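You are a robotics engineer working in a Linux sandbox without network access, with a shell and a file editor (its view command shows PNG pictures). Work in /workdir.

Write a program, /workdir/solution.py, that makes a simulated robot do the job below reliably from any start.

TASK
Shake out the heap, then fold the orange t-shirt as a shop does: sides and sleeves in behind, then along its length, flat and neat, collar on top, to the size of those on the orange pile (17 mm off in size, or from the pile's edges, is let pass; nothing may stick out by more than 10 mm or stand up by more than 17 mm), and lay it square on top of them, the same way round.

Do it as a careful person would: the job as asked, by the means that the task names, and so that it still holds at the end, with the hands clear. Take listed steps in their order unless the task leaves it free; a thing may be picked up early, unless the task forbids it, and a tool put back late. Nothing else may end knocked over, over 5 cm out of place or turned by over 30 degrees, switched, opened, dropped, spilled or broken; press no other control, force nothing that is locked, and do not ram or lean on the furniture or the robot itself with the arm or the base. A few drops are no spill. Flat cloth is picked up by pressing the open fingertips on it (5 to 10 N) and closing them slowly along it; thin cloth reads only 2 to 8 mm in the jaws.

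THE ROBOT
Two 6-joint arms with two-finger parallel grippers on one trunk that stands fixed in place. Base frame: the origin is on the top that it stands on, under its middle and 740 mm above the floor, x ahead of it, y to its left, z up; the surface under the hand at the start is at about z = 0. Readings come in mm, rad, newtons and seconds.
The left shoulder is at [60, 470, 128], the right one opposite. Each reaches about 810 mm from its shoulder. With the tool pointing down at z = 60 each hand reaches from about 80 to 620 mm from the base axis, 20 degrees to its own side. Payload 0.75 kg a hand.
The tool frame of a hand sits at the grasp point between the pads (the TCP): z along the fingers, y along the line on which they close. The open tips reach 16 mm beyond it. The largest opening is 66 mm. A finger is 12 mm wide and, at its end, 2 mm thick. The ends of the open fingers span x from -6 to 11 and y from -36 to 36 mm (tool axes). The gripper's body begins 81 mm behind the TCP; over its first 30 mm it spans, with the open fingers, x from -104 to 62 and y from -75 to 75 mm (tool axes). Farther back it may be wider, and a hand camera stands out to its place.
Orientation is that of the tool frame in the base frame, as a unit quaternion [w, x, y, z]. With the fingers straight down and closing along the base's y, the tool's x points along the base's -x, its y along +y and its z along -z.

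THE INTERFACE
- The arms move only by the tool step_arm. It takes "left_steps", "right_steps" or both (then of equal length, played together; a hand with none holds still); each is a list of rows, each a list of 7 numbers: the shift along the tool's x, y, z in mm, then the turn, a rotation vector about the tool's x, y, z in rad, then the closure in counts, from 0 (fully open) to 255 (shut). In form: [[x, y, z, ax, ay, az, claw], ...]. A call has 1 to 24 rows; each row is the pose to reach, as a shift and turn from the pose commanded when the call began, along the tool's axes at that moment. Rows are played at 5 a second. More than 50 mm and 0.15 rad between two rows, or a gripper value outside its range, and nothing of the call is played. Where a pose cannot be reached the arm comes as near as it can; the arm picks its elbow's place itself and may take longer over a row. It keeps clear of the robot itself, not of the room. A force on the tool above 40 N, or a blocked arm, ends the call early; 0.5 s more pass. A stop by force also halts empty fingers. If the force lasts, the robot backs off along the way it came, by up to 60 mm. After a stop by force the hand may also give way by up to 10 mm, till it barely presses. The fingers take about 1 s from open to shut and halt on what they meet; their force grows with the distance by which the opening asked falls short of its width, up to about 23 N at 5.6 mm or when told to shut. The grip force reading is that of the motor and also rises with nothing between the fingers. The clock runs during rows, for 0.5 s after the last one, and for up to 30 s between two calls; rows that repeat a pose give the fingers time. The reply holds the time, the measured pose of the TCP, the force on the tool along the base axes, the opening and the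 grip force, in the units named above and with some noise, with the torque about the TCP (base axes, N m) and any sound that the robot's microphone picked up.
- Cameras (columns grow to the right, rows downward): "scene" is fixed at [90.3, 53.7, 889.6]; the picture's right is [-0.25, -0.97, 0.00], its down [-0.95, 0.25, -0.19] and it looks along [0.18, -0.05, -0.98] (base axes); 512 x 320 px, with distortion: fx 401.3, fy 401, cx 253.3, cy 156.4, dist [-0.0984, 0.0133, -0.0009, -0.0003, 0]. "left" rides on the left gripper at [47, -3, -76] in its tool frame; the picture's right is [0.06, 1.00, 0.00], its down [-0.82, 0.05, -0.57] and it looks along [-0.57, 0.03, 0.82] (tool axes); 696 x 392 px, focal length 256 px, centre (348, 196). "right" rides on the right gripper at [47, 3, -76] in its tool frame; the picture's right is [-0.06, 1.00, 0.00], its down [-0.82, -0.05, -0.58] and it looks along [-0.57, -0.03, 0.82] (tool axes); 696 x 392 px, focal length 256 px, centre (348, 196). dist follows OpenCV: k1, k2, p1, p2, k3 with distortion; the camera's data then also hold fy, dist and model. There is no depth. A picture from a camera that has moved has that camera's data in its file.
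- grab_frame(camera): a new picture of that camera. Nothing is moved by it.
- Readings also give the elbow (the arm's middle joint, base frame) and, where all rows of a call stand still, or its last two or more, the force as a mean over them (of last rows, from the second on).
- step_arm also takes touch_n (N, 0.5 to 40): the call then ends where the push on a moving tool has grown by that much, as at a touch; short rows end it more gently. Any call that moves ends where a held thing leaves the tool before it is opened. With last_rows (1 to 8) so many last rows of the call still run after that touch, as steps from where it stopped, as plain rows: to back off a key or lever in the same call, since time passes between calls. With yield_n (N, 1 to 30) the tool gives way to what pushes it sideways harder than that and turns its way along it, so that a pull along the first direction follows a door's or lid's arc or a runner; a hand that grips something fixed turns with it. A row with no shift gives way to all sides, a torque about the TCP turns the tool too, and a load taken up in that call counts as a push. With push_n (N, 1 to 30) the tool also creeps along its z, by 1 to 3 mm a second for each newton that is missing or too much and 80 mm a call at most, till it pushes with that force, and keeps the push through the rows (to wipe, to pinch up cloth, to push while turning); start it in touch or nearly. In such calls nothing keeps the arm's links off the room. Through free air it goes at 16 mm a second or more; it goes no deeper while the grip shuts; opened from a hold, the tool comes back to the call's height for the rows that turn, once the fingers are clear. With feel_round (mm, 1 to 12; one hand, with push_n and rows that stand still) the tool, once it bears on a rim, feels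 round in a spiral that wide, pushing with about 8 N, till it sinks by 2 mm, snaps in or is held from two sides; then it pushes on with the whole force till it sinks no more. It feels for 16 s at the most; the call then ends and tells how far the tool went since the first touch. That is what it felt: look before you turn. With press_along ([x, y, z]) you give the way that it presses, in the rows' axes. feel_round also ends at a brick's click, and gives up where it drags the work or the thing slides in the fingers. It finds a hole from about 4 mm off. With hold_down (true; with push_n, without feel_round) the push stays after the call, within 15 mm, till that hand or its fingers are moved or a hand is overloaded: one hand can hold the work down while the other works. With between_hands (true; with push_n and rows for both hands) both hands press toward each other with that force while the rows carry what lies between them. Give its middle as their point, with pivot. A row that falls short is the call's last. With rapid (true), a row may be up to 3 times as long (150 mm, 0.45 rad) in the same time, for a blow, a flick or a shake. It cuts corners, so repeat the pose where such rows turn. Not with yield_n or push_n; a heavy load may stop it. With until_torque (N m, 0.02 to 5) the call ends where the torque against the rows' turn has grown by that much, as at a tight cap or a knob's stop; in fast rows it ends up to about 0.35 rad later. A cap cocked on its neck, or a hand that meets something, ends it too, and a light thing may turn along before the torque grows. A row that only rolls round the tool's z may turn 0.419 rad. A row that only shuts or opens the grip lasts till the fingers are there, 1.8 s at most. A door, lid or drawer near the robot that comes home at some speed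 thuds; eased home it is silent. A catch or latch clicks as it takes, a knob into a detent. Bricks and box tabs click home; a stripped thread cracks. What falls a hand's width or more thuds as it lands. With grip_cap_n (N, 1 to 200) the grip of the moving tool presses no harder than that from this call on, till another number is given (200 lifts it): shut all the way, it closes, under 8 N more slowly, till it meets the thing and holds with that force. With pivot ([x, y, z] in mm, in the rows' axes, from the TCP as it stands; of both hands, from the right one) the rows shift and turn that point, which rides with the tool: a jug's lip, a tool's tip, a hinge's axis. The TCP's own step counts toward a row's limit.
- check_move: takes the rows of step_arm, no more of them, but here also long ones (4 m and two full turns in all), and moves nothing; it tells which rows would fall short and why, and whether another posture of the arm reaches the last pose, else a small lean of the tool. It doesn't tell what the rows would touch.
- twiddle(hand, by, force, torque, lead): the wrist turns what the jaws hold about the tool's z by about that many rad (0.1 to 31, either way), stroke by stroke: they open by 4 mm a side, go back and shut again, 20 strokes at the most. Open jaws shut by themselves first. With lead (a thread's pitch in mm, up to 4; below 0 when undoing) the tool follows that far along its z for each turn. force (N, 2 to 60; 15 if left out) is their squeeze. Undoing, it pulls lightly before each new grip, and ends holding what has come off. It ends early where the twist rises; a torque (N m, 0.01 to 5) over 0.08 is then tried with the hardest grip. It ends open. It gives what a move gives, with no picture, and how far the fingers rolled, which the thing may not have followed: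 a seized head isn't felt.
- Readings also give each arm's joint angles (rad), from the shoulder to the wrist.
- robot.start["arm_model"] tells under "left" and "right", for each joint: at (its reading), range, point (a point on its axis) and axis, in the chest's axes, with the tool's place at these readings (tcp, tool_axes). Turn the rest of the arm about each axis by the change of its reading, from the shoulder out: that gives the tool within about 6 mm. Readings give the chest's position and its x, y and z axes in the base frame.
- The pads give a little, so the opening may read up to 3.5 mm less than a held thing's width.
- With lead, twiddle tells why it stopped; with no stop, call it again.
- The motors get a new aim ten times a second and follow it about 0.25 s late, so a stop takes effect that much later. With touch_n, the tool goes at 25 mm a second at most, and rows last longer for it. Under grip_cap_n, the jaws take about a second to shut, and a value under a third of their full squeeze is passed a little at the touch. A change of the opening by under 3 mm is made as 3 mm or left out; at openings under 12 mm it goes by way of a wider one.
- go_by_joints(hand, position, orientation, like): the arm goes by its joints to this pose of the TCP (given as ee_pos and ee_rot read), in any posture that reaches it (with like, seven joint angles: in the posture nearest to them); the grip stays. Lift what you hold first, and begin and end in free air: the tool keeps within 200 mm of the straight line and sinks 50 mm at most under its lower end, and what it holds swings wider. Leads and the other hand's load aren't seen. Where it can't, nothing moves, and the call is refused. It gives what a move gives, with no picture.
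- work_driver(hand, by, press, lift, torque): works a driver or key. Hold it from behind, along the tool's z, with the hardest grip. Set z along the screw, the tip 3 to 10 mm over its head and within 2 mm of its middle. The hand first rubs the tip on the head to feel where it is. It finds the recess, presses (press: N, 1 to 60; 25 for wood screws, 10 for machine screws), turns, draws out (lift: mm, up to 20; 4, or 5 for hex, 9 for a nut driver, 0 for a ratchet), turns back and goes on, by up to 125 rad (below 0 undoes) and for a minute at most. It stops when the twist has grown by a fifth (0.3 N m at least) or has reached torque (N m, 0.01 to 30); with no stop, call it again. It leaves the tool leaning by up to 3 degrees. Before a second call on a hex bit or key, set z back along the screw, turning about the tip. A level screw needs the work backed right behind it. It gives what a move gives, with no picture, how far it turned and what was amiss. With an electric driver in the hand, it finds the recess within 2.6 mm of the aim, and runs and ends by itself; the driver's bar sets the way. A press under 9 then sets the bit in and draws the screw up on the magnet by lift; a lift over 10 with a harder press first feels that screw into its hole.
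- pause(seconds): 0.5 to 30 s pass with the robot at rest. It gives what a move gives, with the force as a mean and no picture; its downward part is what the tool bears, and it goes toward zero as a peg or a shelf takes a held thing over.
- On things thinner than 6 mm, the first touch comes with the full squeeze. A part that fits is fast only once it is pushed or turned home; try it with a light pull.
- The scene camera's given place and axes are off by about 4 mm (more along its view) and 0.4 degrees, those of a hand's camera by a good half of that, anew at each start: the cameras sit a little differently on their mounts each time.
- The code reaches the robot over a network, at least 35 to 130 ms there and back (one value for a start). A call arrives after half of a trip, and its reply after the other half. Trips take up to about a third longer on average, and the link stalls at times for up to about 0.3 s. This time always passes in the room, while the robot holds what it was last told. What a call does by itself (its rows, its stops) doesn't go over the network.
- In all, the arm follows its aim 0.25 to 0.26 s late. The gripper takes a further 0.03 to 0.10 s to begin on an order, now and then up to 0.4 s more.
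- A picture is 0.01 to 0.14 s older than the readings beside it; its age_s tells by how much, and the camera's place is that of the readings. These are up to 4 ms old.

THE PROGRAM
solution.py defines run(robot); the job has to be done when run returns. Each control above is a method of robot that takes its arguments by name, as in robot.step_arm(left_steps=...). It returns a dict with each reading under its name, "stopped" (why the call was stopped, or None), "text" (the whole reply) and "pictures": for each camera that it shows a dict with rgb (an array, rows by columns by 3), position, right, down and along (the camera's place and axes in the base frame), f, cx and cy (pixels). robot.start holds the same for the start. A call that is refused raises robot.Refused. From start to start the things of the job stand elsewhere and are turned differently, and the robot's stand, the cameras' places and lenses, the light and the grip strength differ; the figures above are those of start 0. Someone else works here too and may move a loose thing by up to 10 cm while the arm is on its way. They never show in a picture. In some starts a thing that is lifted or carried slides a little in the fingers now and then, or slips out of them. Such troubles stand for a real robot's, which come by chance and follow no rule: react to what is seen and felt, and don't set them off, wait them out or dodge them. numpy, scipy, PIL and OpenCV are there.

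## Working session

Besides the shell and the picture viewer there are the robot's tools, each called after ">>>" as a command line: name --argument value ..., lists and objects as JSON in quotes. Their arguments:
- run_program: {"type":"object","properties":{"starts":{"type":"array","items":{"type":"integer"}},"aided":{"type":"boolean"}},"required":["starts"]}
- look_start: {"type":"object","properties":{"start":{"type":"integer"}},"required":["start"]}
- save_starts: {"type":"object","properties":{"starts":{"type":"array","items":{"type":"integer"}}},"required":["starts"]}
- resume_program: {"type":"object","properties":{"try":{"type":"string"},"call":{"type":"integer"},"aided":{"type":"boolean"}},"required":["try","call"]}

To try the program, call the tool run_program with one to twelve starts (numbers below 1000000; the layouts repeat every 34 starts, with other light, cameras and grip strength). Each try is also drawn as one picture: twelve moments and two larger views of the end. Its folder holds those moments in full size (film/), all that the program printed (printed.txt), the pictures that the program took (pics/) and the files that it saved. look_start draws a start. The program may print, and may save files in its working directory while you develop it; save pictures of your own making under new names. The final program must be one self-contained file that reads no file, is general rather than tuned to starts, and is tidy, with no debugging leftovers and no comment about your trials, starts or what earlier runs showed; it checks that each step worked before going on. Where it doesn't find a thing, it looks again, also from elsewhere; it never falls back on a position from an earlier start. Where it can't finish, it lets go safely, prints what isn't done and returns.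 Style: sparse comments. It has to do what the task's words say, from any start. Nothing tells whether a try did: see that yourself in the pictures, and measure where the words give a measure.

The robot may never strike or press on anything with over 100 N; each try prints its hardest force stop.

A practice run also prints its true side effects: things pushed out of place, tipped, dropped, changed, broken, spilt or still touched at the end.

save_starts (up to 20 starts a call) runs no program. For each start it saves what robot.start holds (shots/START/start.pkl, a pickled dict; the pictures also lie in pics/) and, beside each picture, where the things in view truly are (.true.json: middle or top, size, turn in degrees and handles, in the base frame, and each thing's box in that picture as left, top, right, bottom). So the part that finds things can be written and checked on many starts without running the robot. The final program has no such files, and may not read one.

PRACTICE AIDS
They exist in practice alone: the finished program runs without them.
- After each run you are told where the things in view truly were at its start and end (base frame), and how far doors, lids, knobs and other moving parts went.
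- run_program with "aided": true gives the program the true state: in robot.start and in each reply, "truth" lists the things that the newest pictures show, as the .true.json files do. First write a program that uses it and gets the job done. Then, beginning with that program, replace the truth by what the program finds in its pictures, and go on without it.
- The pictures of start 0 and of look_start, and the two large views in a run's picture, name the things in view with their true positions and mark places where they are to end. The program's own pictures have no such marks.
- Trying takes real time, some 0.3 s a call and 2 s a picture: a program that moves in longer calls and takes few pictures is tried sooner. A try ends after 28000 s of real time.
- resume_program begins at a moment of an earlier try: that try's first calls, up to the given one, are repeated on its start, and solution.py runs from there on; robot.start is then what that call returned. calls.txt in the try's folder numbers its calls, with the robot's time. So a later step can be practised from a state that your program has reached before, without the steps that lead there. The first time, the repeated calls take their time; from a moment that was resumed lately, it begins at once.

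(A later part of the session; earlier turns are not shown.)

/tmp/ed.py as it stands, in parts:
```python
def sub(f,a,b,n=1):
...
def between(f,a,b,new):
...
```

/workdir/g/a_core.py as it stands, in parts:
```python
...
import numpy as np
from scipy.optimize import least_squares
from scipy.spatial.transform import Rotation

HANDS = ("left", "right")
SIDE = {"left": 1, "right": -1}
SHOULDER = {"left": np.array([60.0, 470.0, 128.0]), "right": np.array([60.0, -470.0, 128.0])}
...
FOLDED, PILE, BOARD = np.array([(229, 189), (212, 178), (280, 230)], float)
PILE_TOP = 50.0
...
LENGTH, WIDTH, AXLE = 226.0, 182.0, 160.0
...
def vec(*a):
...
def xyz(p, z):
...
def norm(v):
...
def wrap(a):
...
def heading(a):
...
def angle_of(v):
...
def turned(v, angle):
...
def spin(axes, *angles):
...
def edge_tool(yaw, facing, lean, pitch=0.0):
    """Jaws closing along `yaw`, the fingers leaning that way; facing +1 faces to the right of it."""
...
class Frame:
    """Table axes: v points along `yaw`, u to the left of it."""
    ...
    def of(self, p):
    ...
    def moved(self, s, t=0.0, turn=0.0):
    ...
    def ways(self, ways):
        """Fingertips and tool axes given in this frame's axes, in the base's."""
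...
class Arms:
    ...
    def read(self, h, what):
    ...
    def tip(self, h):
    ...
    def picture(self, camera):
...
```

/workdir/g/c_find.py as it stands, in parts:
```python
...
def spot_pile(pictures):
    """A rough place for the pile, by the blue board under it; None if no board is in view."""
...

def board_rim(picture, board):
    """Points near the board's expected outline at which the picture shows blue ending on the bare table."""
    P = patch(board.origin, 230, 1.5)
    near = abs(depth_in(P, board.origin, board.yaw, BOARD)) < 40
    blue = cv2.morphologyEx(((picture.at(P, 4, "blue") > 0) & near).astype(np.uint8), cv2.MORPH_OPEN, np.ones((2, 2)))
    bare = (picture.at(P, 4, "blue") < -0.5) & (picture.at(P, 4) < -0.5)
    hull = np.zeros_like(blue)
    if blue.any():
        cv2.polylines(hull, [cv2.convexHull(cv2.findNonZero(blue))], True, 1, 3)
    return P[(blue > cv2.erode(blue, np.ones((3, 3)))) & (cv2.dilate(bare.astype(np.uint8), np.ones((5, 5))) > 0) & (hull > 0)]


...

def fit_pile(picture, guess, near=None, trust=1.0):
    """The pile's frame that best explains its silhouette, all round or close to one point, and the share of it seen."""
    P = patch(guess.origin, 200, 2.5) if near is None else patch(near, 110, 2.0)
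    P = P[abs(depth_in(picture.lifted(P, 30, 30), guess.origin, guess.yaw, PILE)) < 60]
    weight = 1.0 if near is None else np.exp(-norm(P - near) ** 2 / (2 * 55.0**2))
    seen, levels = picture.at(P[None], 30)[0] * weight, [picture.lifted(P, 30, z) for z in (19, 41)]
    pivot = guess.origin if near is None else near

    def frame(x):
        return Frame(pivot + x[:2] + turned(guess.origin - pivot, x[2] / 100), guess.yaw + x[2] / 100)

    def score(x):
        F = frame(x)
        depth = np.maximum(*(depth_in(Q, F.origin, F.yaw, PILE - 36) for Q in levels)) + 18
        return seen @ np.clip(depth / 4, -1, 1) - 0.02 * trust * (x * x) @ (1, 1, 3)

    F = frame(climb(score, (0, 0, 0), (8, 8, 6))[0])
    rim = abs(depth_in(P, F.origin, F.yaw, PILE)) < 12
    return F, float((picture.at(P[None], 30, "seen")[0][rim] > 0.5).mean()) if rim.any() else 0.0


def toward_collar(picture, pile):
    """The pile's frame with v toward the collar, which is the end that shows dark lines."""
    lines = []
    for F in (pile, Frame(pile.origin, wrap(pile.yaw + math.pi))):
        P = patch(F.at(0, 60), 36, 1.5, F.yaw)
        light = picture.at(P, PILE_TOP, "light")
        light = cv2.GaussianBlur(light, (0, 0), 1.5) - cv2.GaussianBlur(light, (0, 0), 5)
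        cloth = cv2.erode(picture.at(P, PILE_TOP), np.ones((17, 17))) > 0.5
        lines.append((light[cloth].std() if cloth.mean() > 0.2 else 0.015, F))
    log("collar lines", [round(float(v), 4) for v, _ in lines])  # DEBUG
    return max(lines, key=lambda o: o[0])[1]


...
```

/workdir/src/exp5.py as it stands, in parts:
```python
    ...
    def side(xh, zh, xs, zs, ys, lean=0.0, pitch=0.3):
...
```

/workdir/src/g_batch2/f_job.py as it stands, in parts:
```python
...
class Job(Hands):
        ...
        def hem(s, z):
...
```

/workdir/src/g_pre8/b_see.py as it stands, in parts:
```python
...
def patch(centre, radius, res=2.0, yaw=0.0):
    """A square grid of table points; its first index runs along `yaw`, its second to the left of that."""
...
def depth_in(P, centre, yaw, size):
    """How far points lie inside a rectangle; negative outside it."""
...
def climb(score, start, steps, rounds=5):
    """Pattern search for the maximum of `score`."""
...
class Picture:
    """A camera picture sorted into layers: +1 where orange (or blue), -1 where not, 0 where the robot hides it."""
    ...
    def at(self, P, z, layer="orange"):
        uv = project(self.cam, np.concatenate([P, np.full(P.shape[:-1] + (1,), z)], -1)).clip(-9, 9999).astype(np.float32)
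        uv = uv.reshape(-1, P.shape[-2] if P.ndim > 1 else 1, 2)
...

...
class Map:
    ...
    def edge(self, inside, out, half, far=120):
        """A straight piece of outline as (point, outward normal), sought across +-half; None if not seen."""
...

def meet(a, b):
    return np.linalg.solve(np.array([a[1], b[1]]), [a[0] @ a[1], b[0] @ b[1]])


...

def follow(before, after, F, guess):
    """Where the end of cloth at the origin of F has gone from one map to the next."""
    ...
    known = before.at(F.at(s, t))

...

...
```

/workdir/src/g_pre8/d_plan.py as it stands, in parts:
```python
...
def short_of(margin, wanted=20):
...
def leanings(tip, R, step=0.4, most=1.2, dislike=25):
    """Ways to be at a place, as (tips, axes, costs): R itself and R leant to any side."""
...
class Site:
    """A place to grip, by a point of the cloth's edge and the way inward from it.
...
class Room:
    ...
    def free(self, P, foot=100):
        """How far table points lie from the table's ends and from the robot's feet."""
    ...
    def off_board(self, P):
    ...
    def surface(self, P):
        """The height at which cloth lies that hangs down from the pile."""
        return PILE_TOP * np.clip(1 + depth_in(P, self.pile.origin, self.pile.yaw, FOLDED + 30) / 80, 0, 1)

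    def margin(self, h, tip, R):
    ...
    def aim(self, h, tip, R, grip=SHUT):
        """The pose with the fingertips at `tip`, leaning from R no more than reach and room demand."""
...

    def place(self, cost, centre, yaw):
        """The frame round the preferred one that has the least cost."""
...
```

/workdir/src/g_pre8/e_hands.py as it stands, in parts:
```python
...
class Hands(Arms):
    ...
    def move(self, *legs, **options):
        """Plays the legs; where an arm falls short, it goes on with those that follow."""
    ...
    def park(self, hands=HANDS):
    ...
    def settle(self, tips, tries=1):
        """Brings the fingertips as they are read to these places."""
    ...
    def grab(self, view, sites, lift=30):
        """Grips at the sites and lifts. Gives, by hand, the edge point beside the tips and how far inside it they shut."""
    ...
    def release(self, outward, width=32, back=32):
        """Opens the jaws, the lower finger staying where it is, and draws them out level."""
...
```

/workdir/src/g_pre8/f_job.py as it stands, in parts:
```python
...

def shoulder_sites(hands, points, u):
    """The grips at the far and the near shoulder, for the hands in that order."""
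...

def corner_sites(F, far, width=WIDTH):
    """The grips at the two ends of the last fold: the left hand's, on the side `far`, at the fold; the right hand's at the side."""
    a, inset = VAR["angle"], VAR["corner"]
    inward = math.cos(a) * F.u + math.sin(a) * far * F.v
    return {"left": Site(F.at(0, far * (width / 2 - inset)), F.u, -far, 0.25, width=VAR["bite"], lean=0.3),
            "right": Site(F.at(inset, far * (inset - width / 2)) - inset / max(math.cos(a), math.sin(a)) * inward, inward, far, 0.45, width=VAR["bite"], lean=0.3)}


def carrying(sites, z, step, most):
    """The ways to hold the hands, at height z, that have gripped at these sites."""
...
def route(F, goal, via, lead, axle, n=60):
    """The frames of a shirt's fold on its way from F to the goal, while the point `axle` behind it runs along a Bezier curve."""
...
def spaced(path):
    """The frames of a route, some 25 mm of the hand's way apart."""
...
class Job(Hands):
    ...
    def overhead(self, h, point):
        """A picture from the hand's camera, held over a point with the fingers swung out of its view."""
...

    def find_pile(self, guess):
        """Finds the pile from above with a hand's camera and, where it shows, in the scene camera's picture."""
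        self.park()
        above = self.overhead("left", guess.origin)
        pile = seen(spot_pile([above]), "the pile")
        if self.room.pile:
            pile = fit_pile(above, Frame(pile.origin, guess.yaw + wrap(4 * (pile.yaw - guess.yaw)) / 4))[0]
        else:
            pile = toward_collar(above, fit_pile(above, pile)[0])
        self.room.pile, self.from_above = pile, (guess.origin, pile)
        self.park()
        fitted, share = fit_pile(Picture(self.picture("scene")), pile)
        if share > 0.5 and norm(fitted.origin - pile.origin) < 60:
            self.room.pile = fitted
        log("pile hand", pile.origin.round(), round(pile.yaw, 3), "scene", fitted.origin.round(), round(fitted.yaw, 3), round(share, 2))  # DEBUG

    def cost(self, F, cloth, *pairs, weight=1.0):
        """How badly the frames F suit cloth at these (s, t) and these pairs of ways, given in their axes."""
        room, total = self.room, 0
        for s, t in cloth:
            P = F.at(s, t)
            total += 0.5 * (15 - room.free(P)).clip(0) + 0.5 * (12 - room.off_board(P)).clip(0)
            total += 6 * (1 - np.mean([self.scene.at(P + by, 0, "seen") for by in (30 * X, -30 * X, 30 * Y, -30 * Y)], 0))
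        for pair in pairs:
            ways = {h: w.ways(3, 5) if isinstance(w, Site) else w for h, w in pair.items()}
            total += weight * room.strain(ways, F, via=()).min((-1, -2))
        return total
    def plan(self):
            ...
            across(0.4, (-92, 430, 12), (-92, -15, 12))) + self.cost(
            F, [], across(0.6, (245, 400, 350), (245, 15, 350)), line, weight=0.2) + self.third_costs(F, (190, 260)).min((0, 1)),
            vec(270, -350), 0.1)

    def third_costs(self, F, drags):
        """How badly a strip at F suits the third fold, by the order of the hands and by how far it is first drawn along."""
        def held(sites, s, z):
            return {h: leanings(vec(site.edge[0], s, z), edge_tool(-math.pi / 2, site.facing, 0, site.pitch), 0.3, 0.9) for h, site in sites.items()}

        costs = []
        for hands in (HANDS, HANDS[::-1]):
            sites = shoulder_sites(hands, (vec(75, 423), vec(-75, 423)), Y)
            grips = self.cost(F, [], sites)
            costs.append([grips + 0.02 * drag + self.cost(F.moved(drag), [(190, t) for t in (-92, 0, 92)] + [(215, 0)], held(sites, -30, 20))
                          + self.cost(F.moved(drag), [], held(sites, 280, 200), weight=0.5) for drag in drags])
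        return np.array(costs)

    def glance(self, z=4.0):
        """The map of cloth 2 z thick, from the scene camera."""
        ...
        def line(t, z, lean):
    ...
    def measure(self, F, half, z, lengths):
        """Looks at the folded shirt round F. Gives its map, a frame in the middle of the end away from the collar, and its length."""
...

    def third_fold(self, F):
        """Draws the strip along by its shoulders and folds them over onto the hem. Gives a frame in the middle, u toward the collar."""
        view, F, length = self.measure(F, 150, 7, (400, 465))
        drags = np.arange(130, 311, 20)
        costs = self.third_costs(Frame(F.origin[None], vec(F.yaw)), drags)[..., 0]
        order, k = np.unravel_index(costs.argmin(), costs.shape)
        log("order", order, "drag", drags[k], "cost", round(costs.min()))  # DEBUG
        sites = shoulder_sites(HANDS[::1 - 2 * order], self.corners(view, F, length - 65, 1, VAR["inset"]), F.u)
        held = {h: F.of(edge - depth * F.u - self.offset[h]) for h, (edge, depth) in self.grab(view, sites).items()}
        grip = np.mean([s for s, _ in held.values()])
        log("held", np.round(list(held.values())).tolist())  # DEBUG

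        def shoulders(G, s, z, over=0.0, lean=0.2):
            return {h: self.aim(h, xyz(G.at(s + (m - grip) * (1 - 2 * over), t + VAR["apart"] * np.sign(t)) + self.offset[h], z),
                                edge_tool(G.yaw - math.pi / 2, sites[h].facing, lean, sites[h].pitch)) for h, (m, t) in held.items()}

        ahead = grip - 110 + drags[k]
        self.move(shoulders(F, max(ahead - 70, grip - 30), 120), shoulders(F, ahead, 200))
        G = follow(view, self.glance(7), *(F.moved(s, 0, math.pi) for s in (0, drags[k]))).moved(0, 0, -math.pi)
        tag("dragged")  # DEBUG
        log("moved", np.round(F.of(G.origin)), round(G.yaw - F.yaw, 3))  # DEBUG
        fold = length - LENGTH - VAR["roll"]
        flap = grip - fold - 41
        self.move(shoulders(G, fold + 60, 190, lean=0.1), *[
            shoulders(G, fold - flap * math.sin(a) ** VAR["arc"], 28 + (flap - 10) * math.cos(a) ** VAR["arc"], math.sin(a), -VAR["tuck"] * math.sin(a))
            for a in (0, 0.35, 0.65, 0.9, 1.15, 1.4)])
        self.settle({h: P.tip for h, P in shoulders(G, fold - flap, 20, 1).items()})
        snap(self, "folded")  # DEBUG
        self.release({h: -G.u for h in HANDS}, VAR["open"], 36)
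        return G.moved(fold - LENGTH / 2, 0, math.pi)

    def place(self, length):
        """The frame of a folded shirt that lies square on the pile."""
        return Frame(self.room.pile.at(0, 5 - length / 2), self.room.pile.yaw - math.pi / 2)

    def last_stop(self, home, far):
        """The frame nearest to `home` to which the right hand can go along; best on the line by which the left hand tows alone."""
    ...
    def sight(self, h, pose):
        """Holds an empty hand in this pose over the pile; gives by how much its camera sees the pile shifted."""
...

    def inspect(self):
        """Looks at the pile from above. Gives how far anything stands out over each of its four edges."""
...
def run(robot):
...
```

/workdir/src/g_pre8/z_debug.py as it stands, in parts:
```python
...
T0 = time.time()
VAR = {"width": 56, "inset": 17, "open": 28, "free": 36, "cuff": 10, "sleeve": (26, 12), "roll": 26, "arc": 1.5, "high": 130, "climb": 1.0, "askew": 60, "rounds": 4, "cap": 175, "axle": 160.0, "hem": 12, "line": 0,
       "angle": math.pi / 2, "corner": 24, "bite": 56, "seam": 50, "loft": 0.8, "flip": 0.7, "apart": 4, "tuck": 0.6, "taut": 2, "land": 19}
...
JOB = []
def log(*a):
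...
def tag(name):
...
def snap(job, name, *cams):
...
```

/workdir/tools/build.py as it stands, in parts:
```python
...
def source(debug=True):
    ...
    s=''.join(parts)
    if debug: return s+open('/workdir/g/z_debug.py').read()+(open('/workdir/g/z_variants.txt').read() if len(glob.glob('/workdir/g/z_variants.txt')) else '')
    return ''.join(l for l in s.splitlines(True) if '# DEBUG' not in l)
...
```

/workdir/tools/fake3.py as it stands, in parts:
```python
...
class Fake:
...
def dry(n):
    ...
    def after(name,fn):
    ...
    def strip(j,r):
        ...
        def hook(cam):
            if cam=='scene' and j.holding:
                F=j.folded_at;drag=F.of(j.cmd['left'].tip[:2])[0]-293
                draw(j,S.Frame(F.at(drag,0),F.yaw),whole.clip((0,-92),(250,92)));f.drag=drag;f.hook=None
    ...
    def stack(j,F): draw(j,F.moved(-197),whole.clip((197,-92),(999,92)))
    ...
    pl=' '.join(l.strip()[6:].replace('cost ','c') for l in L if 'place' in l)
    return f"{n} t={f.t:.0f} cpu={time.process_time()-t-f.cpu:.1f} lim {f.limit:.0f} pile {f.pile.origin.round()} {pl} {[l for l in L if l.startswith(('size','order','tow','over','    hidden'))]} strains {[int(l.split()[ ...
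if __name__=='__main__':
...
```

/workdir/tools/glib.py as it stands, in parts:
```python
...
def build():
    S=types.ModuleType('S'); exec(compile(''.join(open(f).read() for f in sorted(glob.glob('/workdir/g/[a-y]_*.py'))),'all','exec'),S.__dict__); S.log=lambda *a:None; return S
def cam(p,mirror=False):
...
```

View /workdir/view/a.png

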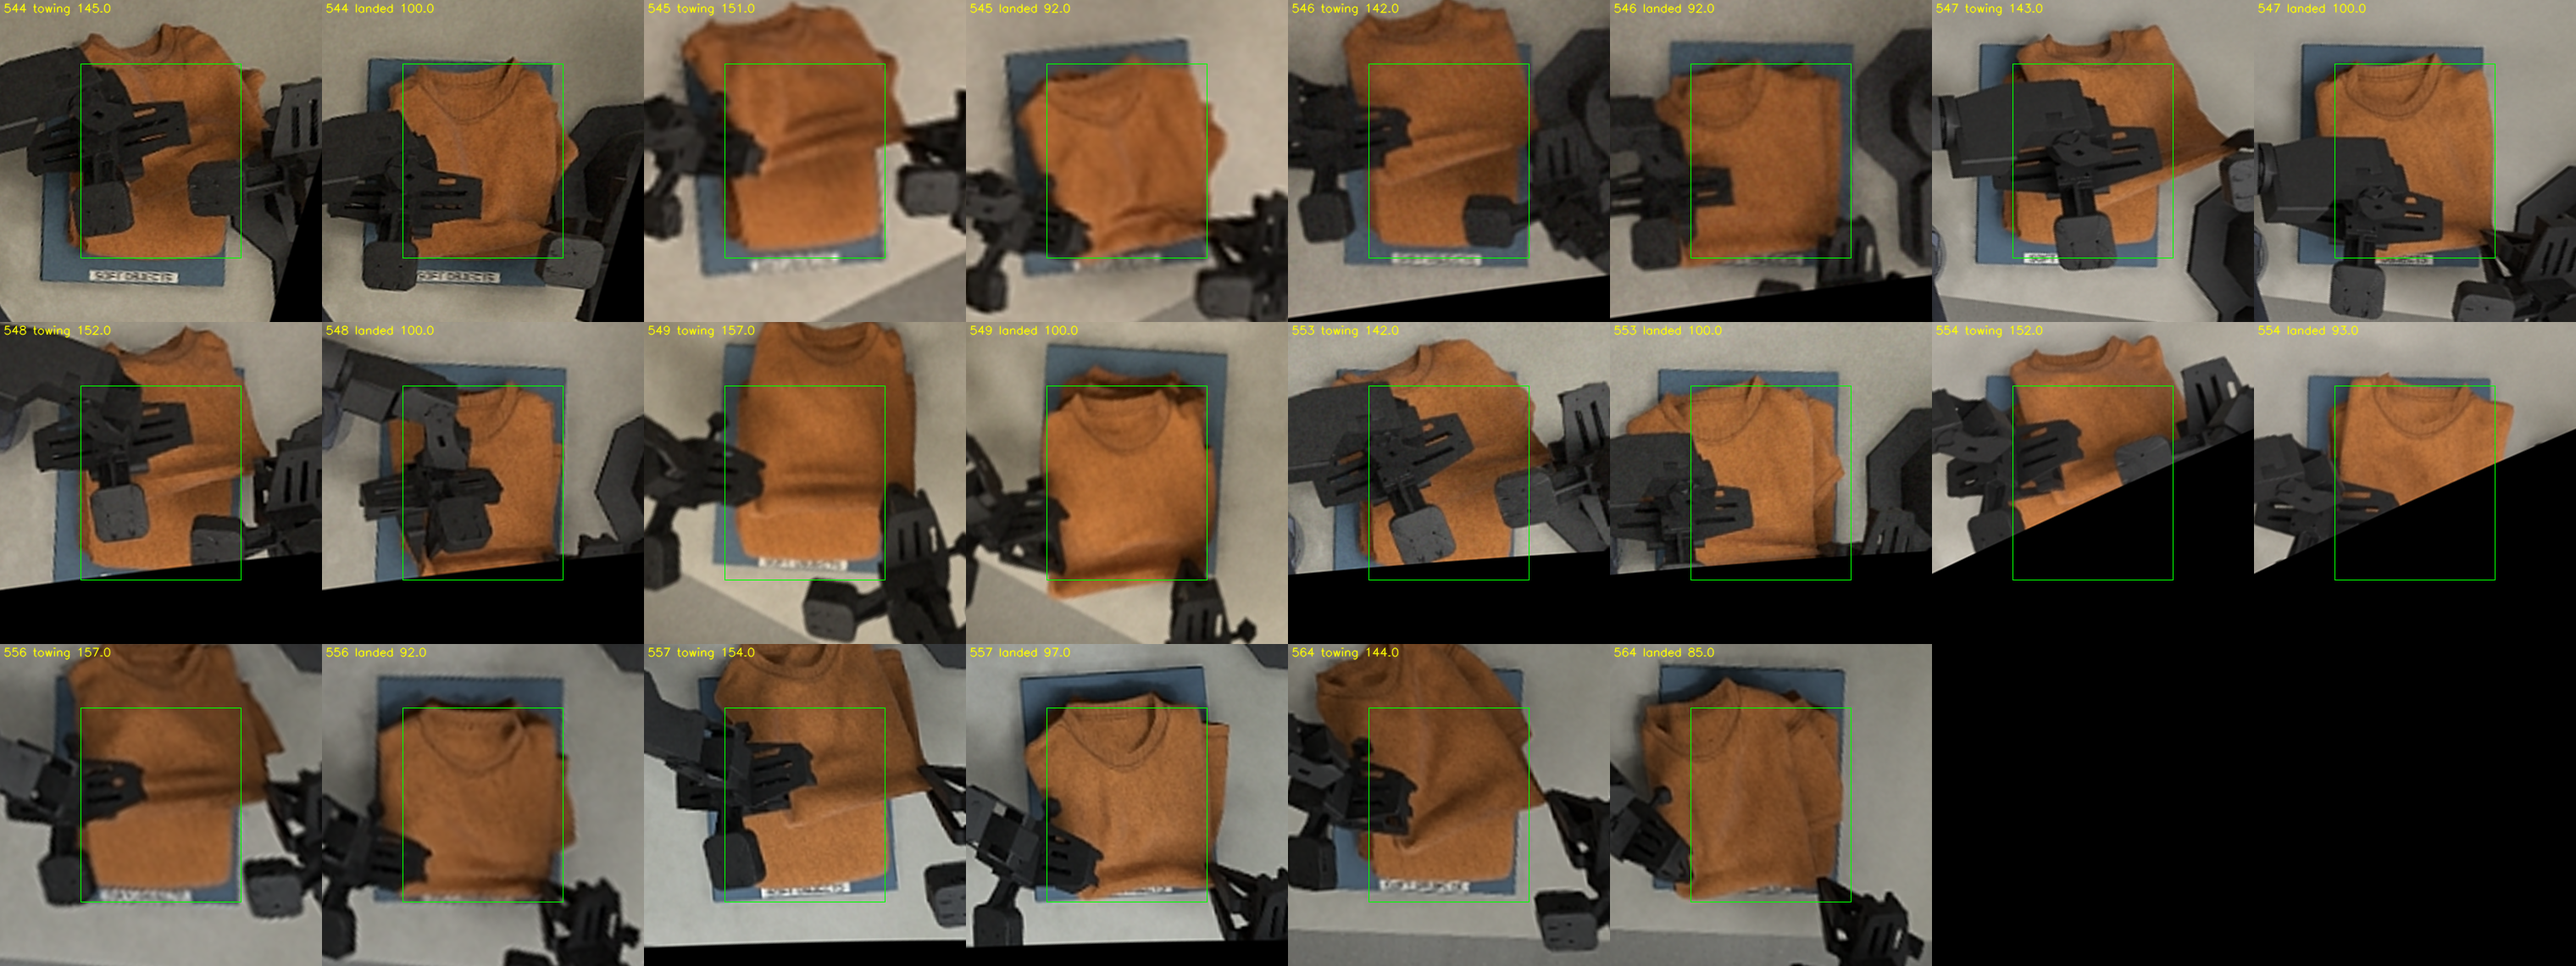

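```bash
cd /workdir && python3 - <<'E'
import sys,re; sys.path.insert(0,'tools')
from ed import *
# the anchoring stays an analysis tool
s=open('g/c_find.py').read();a=s.index('def board_rim');b=s.index('def fit_pile')
open('tools/anchor_src.py','w').write('from scipy.optimize import least_squares\n'+s[a:b]);open('g/c_find.py','w').write(s[:a]+s[b:])
sub('g/a_core.py','from scipy.optimize import least_squares\n','')
sub('tools/glib.py',"S.log=lambda *a:None; return S","exec(open('/workdir/tools/anchor_src.py').read(),S.__dict__); S.log=lambda *a:None; return S")
s=open('g/c_find.py').read();a=s.index('def fit_pile');b=s.index('def toward_collar')
open('g/c_find.py','w').write(s[:a]+'''def fit_pile(picture, guess):
    """The pile's frame that best explains its silhouette, and the share of that which is seen."""
    P = patch(guess.origin, 200, 2.5)
    P = P[abs(depth_in(P, guess.origin, guess.yaw, PILE)) < 60]
    seen, levels = picture.at(P[None], 30)[0], [picture.lifted(P, 30, z) for z in (19, 41)]

    def frame(x):
        return Frame(guess.origin + x[:2], guess.yaw + x[2] / 100)

    def score(x):
        F = frame(x)
        depth = np.maximum(*(depth_in(Q, F.origin, F.yaw, PILE - 36) for Q in levels)) + 18
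        return seen @ np.clip(depth / 4, -1, 1) - 0.02 * (x * x) @ (1, 1, 3)

    F = frame(climb(score, (0, 0, 0), (8, 8, 6))[0])
    rim = abs(depth_in(P, F.origin, F.yaw, PILE)) < 12
    return F, float((picture.at(P[None], 30, "seen")[0][rim] > 0.5).mean()) if rim.any() else 0.0


'''+s[b:])
sub('g/b_see.py','np.concatenate([P, np.full(P.shape[:-1] + (1,), z)], -1)','np.stack(np.broadcast_arrays(P[..., 0], P[..., 1], z), -1)')
sub('g/b_see.py','''def meet(a, b):''','''class Overlay:
    """A picture read as a map of a folded shirt that is partly on the pile; orange that the bare pile showed tells nothing."""

    def __init__(self, picture, bare, surface):
        self.pictures, self.surface = (picture, bare), surface

    def at(self, P):
        levels = [[picture.at(P, self.surface(P) + z) for picture in self.pictures] for z in (6, 18)]
        return np.minimum(*(np.where(before > -0.6, np.minimum(now, 0), now) for now, before in levels))


def meet(a, b):''')
s=open('g/b_see.py').read();a=s.index('def follow')
open('g/b_see.py','w').write(s[:a]+'''def follow(before, after, F, guess, first, last, doubt):
    """Where the cloth between two stations along F has gone from one map to the next, expected within `doubt` of the guess."""
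    s, t = np.meshgrid(np.arange(first, last, 3.0), np.arange(-130, 131, 3.0))
    known = before.at(F.at(s, t))

    def frame(x):
        return guess.moved(x[0], x[1], (x[1] - x[2]) / 200)

    def score(x):
        both = known * after.at(frame(x).at(s, t))
        return (both - abs(both)).sum() - 20 * norm(vec(x[0], x[1], x[2] - x[1]) / doubt) ** 2

    starts = [(0, t * doubt[1], t * doubt[1] + k * doubt[2]) for t in (-1, 0, 1) for k in (-1.5, 0, 1.5)]
    return frame(climb(score, max(starts, key=lambda x: score(vec(*x))), (12, 12, 12))[0])
''')

f='g/f_job.py'
between(f,'def shoulder_sites','def corner_sites','''def shoulder_sites(points, u):
    """The left hand's grip at the far shoulder and the right hand's at the near one."""
    return {h: Site(p, -u, SIDE[h], 0.4, width=56, lean=0.12) for h, p in zip(HANDS, points)}


''')
between(f,'def corner_sites','def carrying','''def corner_sites(F, far, width=WIDTH):
    """The grips at the two ends of the last fold: the left hand's, on the side `far`, at the fold; the right hand's at the side."""
    return {"left": Site(F.at(0, far * (width / 2 - 24)), F.u, -far, 0.25, width=56, lean=0.3),
            "right": Site(F.at(24, -far * width / 2), far * F.v, far, 0.45, width=56, lean=0.3)}


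''')
between(f,'    def find_pile','    def cost','''    def find_pile(self, guess):
        """Finds the pile from above with a hand's camera and, where it shows, in the scene camera's picture."""
        self.park()
        above = self.overhead("left", guess.origin)
        pile = seen(spot_pile([above]), "the pile")
        if self.room.pile:
            pile = fit_pile(above, Frame(pile.origin, guess.yaw + wrap(4 * (pile.yaw - guess.yaw)) / 4))[0]
        else:
            pile = toward_collar(above, fit_pile(above, pile)[0])
        self.room.pile, self.from_above = pile, (guess.origin, pile)
        self.park()
        self.scene = Picture(self.picture("scene"))
        fitted, share = fit_pile(self.scene, pile)
        if share > 0.3 and norm(fitted.origin - pile.origin) < 60:
            self.room.pile = fitted
        self.far = 1 if self.place(LENGTH).v[1] > 0 else -1
        log("pile hand", pile.origin.round(), round(pile.yaw, 3), "scene", fitted.origin.round(), round(fitted.yaw, 3), round(share, 2))  # DEBUG

    def check_pile(self, picture):
        """Finds the pile anew unless this scene picture shows it where it was."""
        fitted, share = fit_pile(picture, self.room.pile)
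        log("pile now", fitted.origin.round(), round(fitted.yaw, 3), round(share, 2))  # DEBUG
        if share < 0.3 or norm(fitted.origin - self.room.pile.origin) > 4 or abs(fitted.yaw - self.room.pile.yaw) > 0.03:
            self.find_pile(self.room.pile)

''')
sub(f,'self.third_costs(F, (190, 260)).min((0, 1))','self.third_costs(F, (150, 210)).min(0)')
between(f,'    def third_costs','    def glance','''    def third_costs(self, F, drags):
        """How badly a strip at F suits the third fold and the grip that follows, by how far it is first drawn along."""
        shoulders, corners = shoulder_sites((vec(75, 423), vec(-75, 423)), Y), corner_sites(Frame((0, 185), math.pi), self.far)

        def held(s, z):
            return {h: leanings(vec(site.edge[0], s, z), edge_tool(-math.pi / 2, site.facing, 0, site.pitch), 0.3, 0.9) for h, site in shoulders.items()}

        return self.cost(F, [], shoulders) + np.array([
            VAR["near"] * drag + self.cost(F.moved(drag), [(190, t) for t in (-92, 0, 92)] + [(215, 0)], held(-20, 20), corners)
            + self.cost(F.moved(drag), [], held(365, 110), weight=0.5) for drag in drags])

''')
between(f,'    def third_fold','    def place','''    def third_fold(self, F):
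        """Draws the strip along by its shoulders and rolls them over onto the hem. Gives a frame in the middle, u toward the collar."""
        view, F, length = self.measure(F, 150, 7, (400, 465))
        drags = np.arange(110, 271, 20)
        drag = drags[self.third_costs(Frame(F.origin[None], vec(F.yaw)), drags).argmin()]
        log("drag", drag, "cost", round(self.third_costs(Frame(F.origin[None], vec(F.yaw)), drags).min()))  # DEBUG
        sites = shoulder_sites(self.corners(view, F, length - 65, 1, VAR["inset"]), F.u)
        held = {h: F.of(edge - depth * F.u - self.offset[h]) for h, (edge, depth) in self.grab(view, sites).items()}
        grip = np.mean([s for s, _ in held.values()])
        log("held", np.round(list(held.values())).tolist())  # DEBUG

        def tips(G, s, z, over=1.0):
            return {h: xyz(G.at(s + (m - grip) * (1 - 2 * over), t + VAR["apart"] * np.sign(t)) + self.offset[h], z) for h, (m, t) in held.items()}

        def shoulders(G, s, z, over=1.0):
            return {h: self.aim(h, p, edge_tool(G.yaw - math.pi / 2, sites[h].facing, 0.2 - 0.8 * over, sites[h].pitch))
                    for h, p in tips(G, s, z, over).items()}

        self.move(shoulders(F, grip + 5, 80, 0), shoulders(F, grip + 45, 115, 0), shoulders(F, grip - 28 + drag, 115, 0))
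        G = follow(view, self.glance(7), F, F.moved(drag), -40, 190, (30, 25, 20))
        tag("dragged")  # DEBUG
        log("moved", np.round(F.of(G.origin)), round(G.yaw - F.yaw, 3))  # DEBUG
        # The shoulders stay low, so that the sleeves never hang free and swing out.
        fold, low = length - LENGTH - VAR["roll"], VAR["low"]
        end = 2 * fold - grip + 41
        self.move(shoulders(G, grip - 100, max(low, 90), 0.3), shoulders(G, grip - 160, low, 0.7), shoulders(G, grip - 210, low))
        snap(self, "rolling")  # DEBUG
        self.move(*[shoulders(G, s, low) for s in (end + 130, end + low)])
        snap(self, "rolled", *HANDS)  # DEBUG
        self.move(shoulders(G, end + 0.3 * low, 15 + low / 2), shoulders(G, end + 3, 28))
        self.settle(tips(G, end, 20))
        snap(self, "folded", *HANDS)  # DEBUG
        self.release({h: -G.u for h in HANDS}, VAR["open"], 36)
        return G.moved(fold - LENGTH / 2, 0, math.pi)

''')
between(f,'    def last_stop','    def inspect','''    def last_stop(self, home):
        """The frame nearest to `home` to which the right hand can go along; best on the line by which the left hand tows alone."""
        d, slant = (a.ravel() for a in np.meshgrid(np.arange(0, 170, 10.0), (0.66, 0.33, 0)))
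        stops = home.moved(d * np.cos(slant), -self.far * d * np.sin(slant))
        tips, R, _ = stops.ways(carrying(corner_sites(Frame((0, 0), 0), self.far), PILE_TOP + 22, 0.1, 0.9)["right"])
        k = np.argmin(d * (1.66 - slant) + 4 * short_of(self.room.margin("right", tips, R).max(-1), 6))
        log("last stop", d[k], slant[k])  # DEBUG
        return Frame(stops.origin[k], home.yaw)

    def raised(self, F):
        """From 0 to 1: how far the fold of a towed shirt is lifted from the table to pass over the pile."""
        beside = np.min([-depth_in(F.at(0, t), self.room.pile.origin, self.room.pile.yaw, FOLDED) for t in (-85, 0, 85)], 0)
        return np.interp(beside, (30, 90), (1, 0))

    def plan_tow(self, F, goal):
        """The frames by which the shirt is towed: a curve, then a straight run."""
        room, offsets = self.room, np.arange(-225, 226, 75)
        run, lead, axle, *via = (a.ravel() for a in np.meshgrid((75, 125, 200), (30, 80, 140), AXLE * vec(1, 0.75, 0.5), offsets, offsets))
        via = np.column_stack(via)
        path = route(F, goal.moved(run), via, lead, axle, 20)
        turn, step = wrap(np.diff(path.yaw, axis=0)), norm(np.diff(path.at(0, 0) + axle[:, None] * path.u, axis=0))
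        left = run + np.cumsum(step[::-1], 0)[::-1]
        cost = 0.02 * left[0] + (abs(turn) * (8 + 15 * self.raised(path)[1:] + 50 * np.exp(-left / 155)) + 300 * turn**2 / (step + 40 * abs(turn))).sum(0)
        # A curve that is tighter than the shirt can follow leaves its tail off the line.
        tail = F.at(AXLE, 0)
        for hand in route(F, goal.moved(run), via, lead, axle).origin:
            tail = hand + AXLE * heading(angle_of(tail - hand))
        lag = LENGTH * abs(wrap(angle_of(tail - path.origin[-1]) - angle_of(goal.u))) * np.exp(-run / AXLE)
        cost += 1.5 * lag
        sides = np.array([path.at(s, t) for s in (0, 200) for t in (-95, 95)])
        askew = (room.off_board(sides[2:]) < 0).mean(0) * abs(wrap(path.yaw - goal.yaw))
        cost += 1.5 * (-room.free(sides, 75)).clip(0).max((0, 1)) + VAR["askew"] * askew.max(0)
        roll = wrap(angle_of(-self.far * path.v) - angle_of(path.at(0, 70 * self.far) - SHOULDER["left"][:2]))
        cost += 300 * (abs(roll).max(0) - 2.6).clip(0)
        hands = carrying(corner_sites(Frame((0, 0), 0), self.far), 70, 0.4, 0.8)
        strain = room.strain(hands, Frame(path.origin[2::2], path.yaw[2::2]), ()).min((-1, -2))
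        k = np.argmin(cost + 0.7 * strain.max(0) + 0.7 * strain.mean(0))
        log("tow run", run[k], "lead", lead[k], "via", via[k], "axle", axle[k], "lag", round(lag[k]), "cost", round(cost[k]), "strain", round(strain.max(0)[k]))  # DEBUG
        JOB.append((F, goal, run[k], via[k], lead[k], axle[k]))  # DEBUG
        return [F] + spaced(route(F, goal.moved(run[k]), via[k], lead[k], axle[k])) + [goal.moved(s) for s in range(run[k] - 25, -1, -25)]

    def take_stack(self, view, F):
        """Grips the two ends of the fold. Gives the grips' sites and, by hand, their places in the shirt's frame."""
        sides = [F.of(seen(view.edge(F.at(45, 0), k * F.v, 20, 150), "a side of the shirt")[0])[1] for k in (1, -1)]
        sites = corner_sites(F.moved(0, np.mean(sides)), self.far, sides[0] - sides[1])
        for site in sites.values():
            site.edge = seen(view.rim(site.edge + 25 * site.inward, -site.inward, 60), "a corner of the shirt")
        held = {h: vec(*F.of(edge + depth * sites[h].inward - self.offset[h])) for h, (edge, depth) in self.grab(view, sites, 25).items()}
        log("held", np.round([held[h] for h in HANDS]).tolist(), "sides", np.round(sides))  # DEBUG
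        return sites, {h: p + (0, VAR["taut"] * np.sign(p[1])) for h, p in held.items()}

    def tow(self, F):
        """Draws the folded shirt by its fold up onto the pile from the collar's end, steering it square by sight."""
        view, F, length = self.measure(F, 60, 12, (195, 260))
        self.check_pile(view.pictures[0])
        home = self.place(length)
        stop = self.last_stop(home)
        frames = self.plan_tow(F, stop)
        sites, held = self.take_stack(view, F)
        axes, sag = {h: spin("ZY", -F.yaw, 0) @ self.cmd[h].R for h in HANDS}, {h: 0.0 for h in HANDS}
        self.room.top = PILE_TOP + 25

        def tips(G, z):
            return {h: xyz(G.at(*p) + self.offset[h], z) for h, p in held.items()}

        def draw(way, heights):
            self.move(*[{h: self.aim(h, p + (0, 0, sag[h]), spin("ZY", G.yaw, 0) @ axes[h]) for h, p in tips(G, z).items()} for G, z in zip(way, heights)])
            for h in held:
                sag[h] = np.clip(sag[h] + heights[-1] - self.tip(h)[2], -10, 40)

        def steer(G):
            found = follow(view, Overlay(Picture(self.picture("scene")), view.pictures[0], self.room.surface), F, G, 40, length + 30, (10, 9, 25))
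            tag("towing")  # DEBUG
            self.picture("left")  # DEBUG
            log("steer", np.round(home.of(G.origin)), "front", np.round(G.of(found.origin)), "tail", round(G.of(found.at(200, 0))[1]), "sag", np.round(list(sag.values())))  # DEBUG
            for h, p in held.items():
                held[h] = p + VAR["gain"] * (vec(*found.of(G.at(*p))) - p).clip(-25, 25)

        lifted = np.maximum.accumulate([self.raised(G) for G in frames])
        heights, n = VAR["tow"] + (PILE_TOP + 34 - VAR["tow"]) * lifted, len(frames)
        heights[-3:] -= (3, 6, 9)
        looks = [k for k in (n - 5, n - 3, n - 2) if k > 0]
        pauses = sorted({0, int(lifted.argmax()), *looks, n - 1})
        for a, b in zip([-1] + pauses, pauses):
            draw(frames[a + 1:b + 1], heights[a + 1:b + 1])
            if b in looks:
                steer(frames[b])
            else:  # DEBUG
                snap(self, "towed")  # DEBUG
        self.laid = True
        self.settle({h: xyz(self.tip(h), PILE_TOP + VAR["land"]) for h in HANDS})
        snap(self, "landed", *HANDS)  # DEBUG
        self.release({"right": -turned(sites["right"].inward, home.yaw - F.yaw)}, VAR["free"], 30)
        if norm(stop.origin - home.origin) > 1:
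            del held["right"]
            way = [Frame(p, home.yaw) for p in np.linspace(stop.origin, home.origin, 3 + int(norm(stop.origin - home.origin) / 20))[1:]]
            draw(way, [PILE_TOP + 26] * len(way))
            self.settle({"left": xyz(self.tip("left"), PILE_TOP + VAR["land"])})
            snap(self, "alone", "left")  # DEBUG
        self.release({"left": -home.u}, VAR["free"], 30)

''')
sub('g/d_plan.py','return PILE_TOP * np.clip(1 + depth_in(P, self.pile.origin, self.pile.yaw, FOLDED + 30) / 80, 0, 1)','return PILE_TOP * np.clip(1 + depth_in(P, self.pile.origin, self.pile.yaw, FOLDED + 10) / 85, 0, 1)')
sub('g/z_debug.py','"high": 130, "climb": 1.0,','"low": 70, "tow": 35, "gain": 0.8, "near": 0.08,')
sub('tools/fake3.py',"drag=F.of(j.cmd['left'].tip[:2])[0]-293","drag=F.of(j.cmd['left'].tip[:2])[0]-375")
sub('tools/fake3.py',"('size','order','tow','over','    hidden')","('drag','last stop','tow','    hidden')")
E
tail -12 tools/fake3.py; cat tools/ed.py tools/build.py | head -50; (time OMP_NUM_THREADS=1 python3 tools/fake3.py 0 1 2 3 5 7 9 10 20 22 24 26 ) 2>&1 | sed 's/\[ *[0-9. -]*\] [-0-9.]* c[0-9]* //g' | cut -c1-400
```

```text
    for l in L:
        if l.startswith('=='):tg=l[3:].rsplit(' ',1)[0]
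        if 'TIGHT' in l and tg and int(l.split()[2])<-3: res.append(tg+':'+l[9:])
    pl=' '.join(l.strip()[6:].replace('cost ','c') for l in L if 'place' in l)
    return f"{n} t={f.t:.0f} cpu={time.process_time()-t-f.cpu:.1f} lim {f.limit:.0f} pile {f.pile.origin.round()} {pl} {[l for l in L if l.startswith(('drag','last stop','tow','    hidden'))]} strains {[int(l.split()[-1]) for l in L if 'strain' in l]}\n"+''.join('      '+r+'\n' for r in res)+out.getvalue()
if __name__=='__main__':
    from multiprocessing import Pool
    ns=[int(a) for a in sys.argv[1:]] or list(range(34))
    with Pool(min(len(ns),os.cpu_count())) as p:
        for r in p.imap(dry,ns): print(r,end='')
    from mont import mont
    mont([cv2.imread(f'/tmp/fk/{n}/plan.png') for n in ns],6,'/workdir/view/a.png',['']*len(ns))
def sub(f,a,b,n=1):
    s=open(f).read(); assert s.count(a)>=1,(f,a); open(f,'w').write(s.replace(a,b) if n==0 else s.replace(a,b,n))
def between(f,a,b,new):
    s=open(f).read(); i=s.index(a); j=s.index(b,i); open(f,'w').write(s[:i]+new+s[j:])
import glob,sys,re
def source(debug=True):
    parts=[open(f).read() for f in sorted(glob.glob('/workdir/g/[a-y]_*.py'))]
    s=''.join(parts)
    if debug: return s+open('/workdir/g/z_debug.py').read()+(open('/workdir/g/z_variants.txt').read() if len(glob.glob('/workdir/g/z_variants.txt')) else '')
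    return ''.join(l for l in s.splitlines(True) if '# DEBUG' not in l)
if __name__=='__main__':
    open('/workdir/solution.py','w').write(source('final' not in sys.argv))
0 t=221 cpu=14.3 lim 646 pile [  99. -257.] ['drag 150 cost 35', 'last stop 0.0 0.66', 'tow run 75 lead 140 via [ 75 -75] axle 160.0 lag 4 cost 95 strain 27'] strains [6, 0, 0, 0, 0, 11, 0, 27, 1, 6]
1 t=223 cpu=13.9 lim 562 pile [345. 298.] ['drag 150 cost 42', 'last stop 0.0 0.66', 'tow run 125 lead 140 via [-225    0] axle 80.0 lag 76 cost 233 strain 71'] strains [5, 0, 0, 0, 0, 6, 0, 71, 1, 5]
      towed: right -20 row 23 [[273.0, 287.0, 81.0]]
      towed: right -31 row 0 [[274.0, 287.0, 81.0]]
2 t=228 cpu=14.0 lim 598 pile [  20. -252.] ['drag 130 cost 45', 'last stop 0.0 0.66', 'tow run 125 lead 140 via [ 75 -75] axle 160.0 lag 3 cost 86 strain 33'] strains [4, 0, 0, 0, 0, 5, 0, 33, 2, 4]
3 t=220 cpu=13.8 lim 742 pile [ 150. -202.] ['drag 230 cost 44', 'last stop 0.0 0.66', 'tow run 75 lead 80 via [75 75] axle 160.0 lag 2 cost 94 strain 20'] strains [5, 4, 0, 0, 0, 7, 0, 20, 2, 5]
5 t=226 cpu=14.1 lim 552 pile [341. 236.] ['drag 210 cost 47', 'last stop 0.0 0.66', 'tow run 125 lead 80 via [-150   75] axle 160.0 lag 2 cost 87 strain 20'] strains [6, 0, 0, 0, 0, 8, 0, 20, 1, 6]
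7 t=230 cpu=13.7 lim 504 pile [315. 154.] ['drag 230 cost 50', 'last stop 0.0 0.66', 'tow run 125 lead 140 via [  0 -75] axle 120.0 lag 45 cost 168 strain 10'] strains [7, 14, 2, 0, 0, 6, 0, 10, 1, 7]
9 t=224 cpu=13.8 lim 690 pile [  78. -217.] ['drag 210 cost 43', 'last stop 0.0 0.66', 'tow run 75 lead 140 via [75  0] axle 160.0 lag 3 cost 96 strain 20'] strains [5, 5, 0, 0, 0, 6, 0, 20, 1, 5]
10 t=225 cpu=13.5 lim 742 pile [ 120. -252.] ['drag 170 cost 37', 'last stop 0.0 0.66', 'tow run 75 lead 140 via [ 75 -75] axle 160.0 lag 4 cost 101 strain 33'] strains [6, 6, 0, 0, 0, 3, 0, 33, 1, 6]
20 t=223 cpu=13.8 lim 552 pile [351. 309.] ['drag 150 cost 43', 'last stop 10.0 0.66', 'tow run 125 lead 140 via [-225   75] axle 120.0 lag 31 cost 134 strain 57'] strains [5, 0, 0, 0, 0, 6, 0, 57, 1, 5]
22 t=229 cpu=13.8 lim 554 pile [331. 136.] ['drag 230 cost 55', 'last stop 0.0 0.66', 'tow run 125 lead 80 via [-150  150] axle 120.0 lag 44 cost 166 strain 20'] strains [7, 1, 2, 8, 0, 12, 0, 20, 1, 7]
24 t=232 cpu=13.9 lim 496 pile [ -96. -222.] ['drag 110 cost 61', 'last stop 80.0 0.33', 'tow run 200 lead 30 via [75 75] axle 160.0 lag 1 cost 57 strain 0'] strains [1, 0, 2, 0, 0, 0, 17, 5, 4, 0, 2, 27, 1]
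      towed: right -5 row 1 [[-97.0, 45.0, 66.0]]
      landed: right -14 row 1 [[-100.0, 35.0, 72.0]]
      landed: right -6 row 0 [[-109.0, 7.0, 127.0]]
26 t=224 cpu=13.7 lim 650 pile [  33. -202.] ['drag 210 cost 44', 'last stop 0.0 0.66', 'tow run 75 lead 30 via [225 225] axle 160.0 lag 3 cost 88 strain 20'] strains [4, 0, 0, 0, 0, 6, 0, 20, 1, 4]

real	2m7.393s
user	4m1.204s
sys	0m5.325s
```

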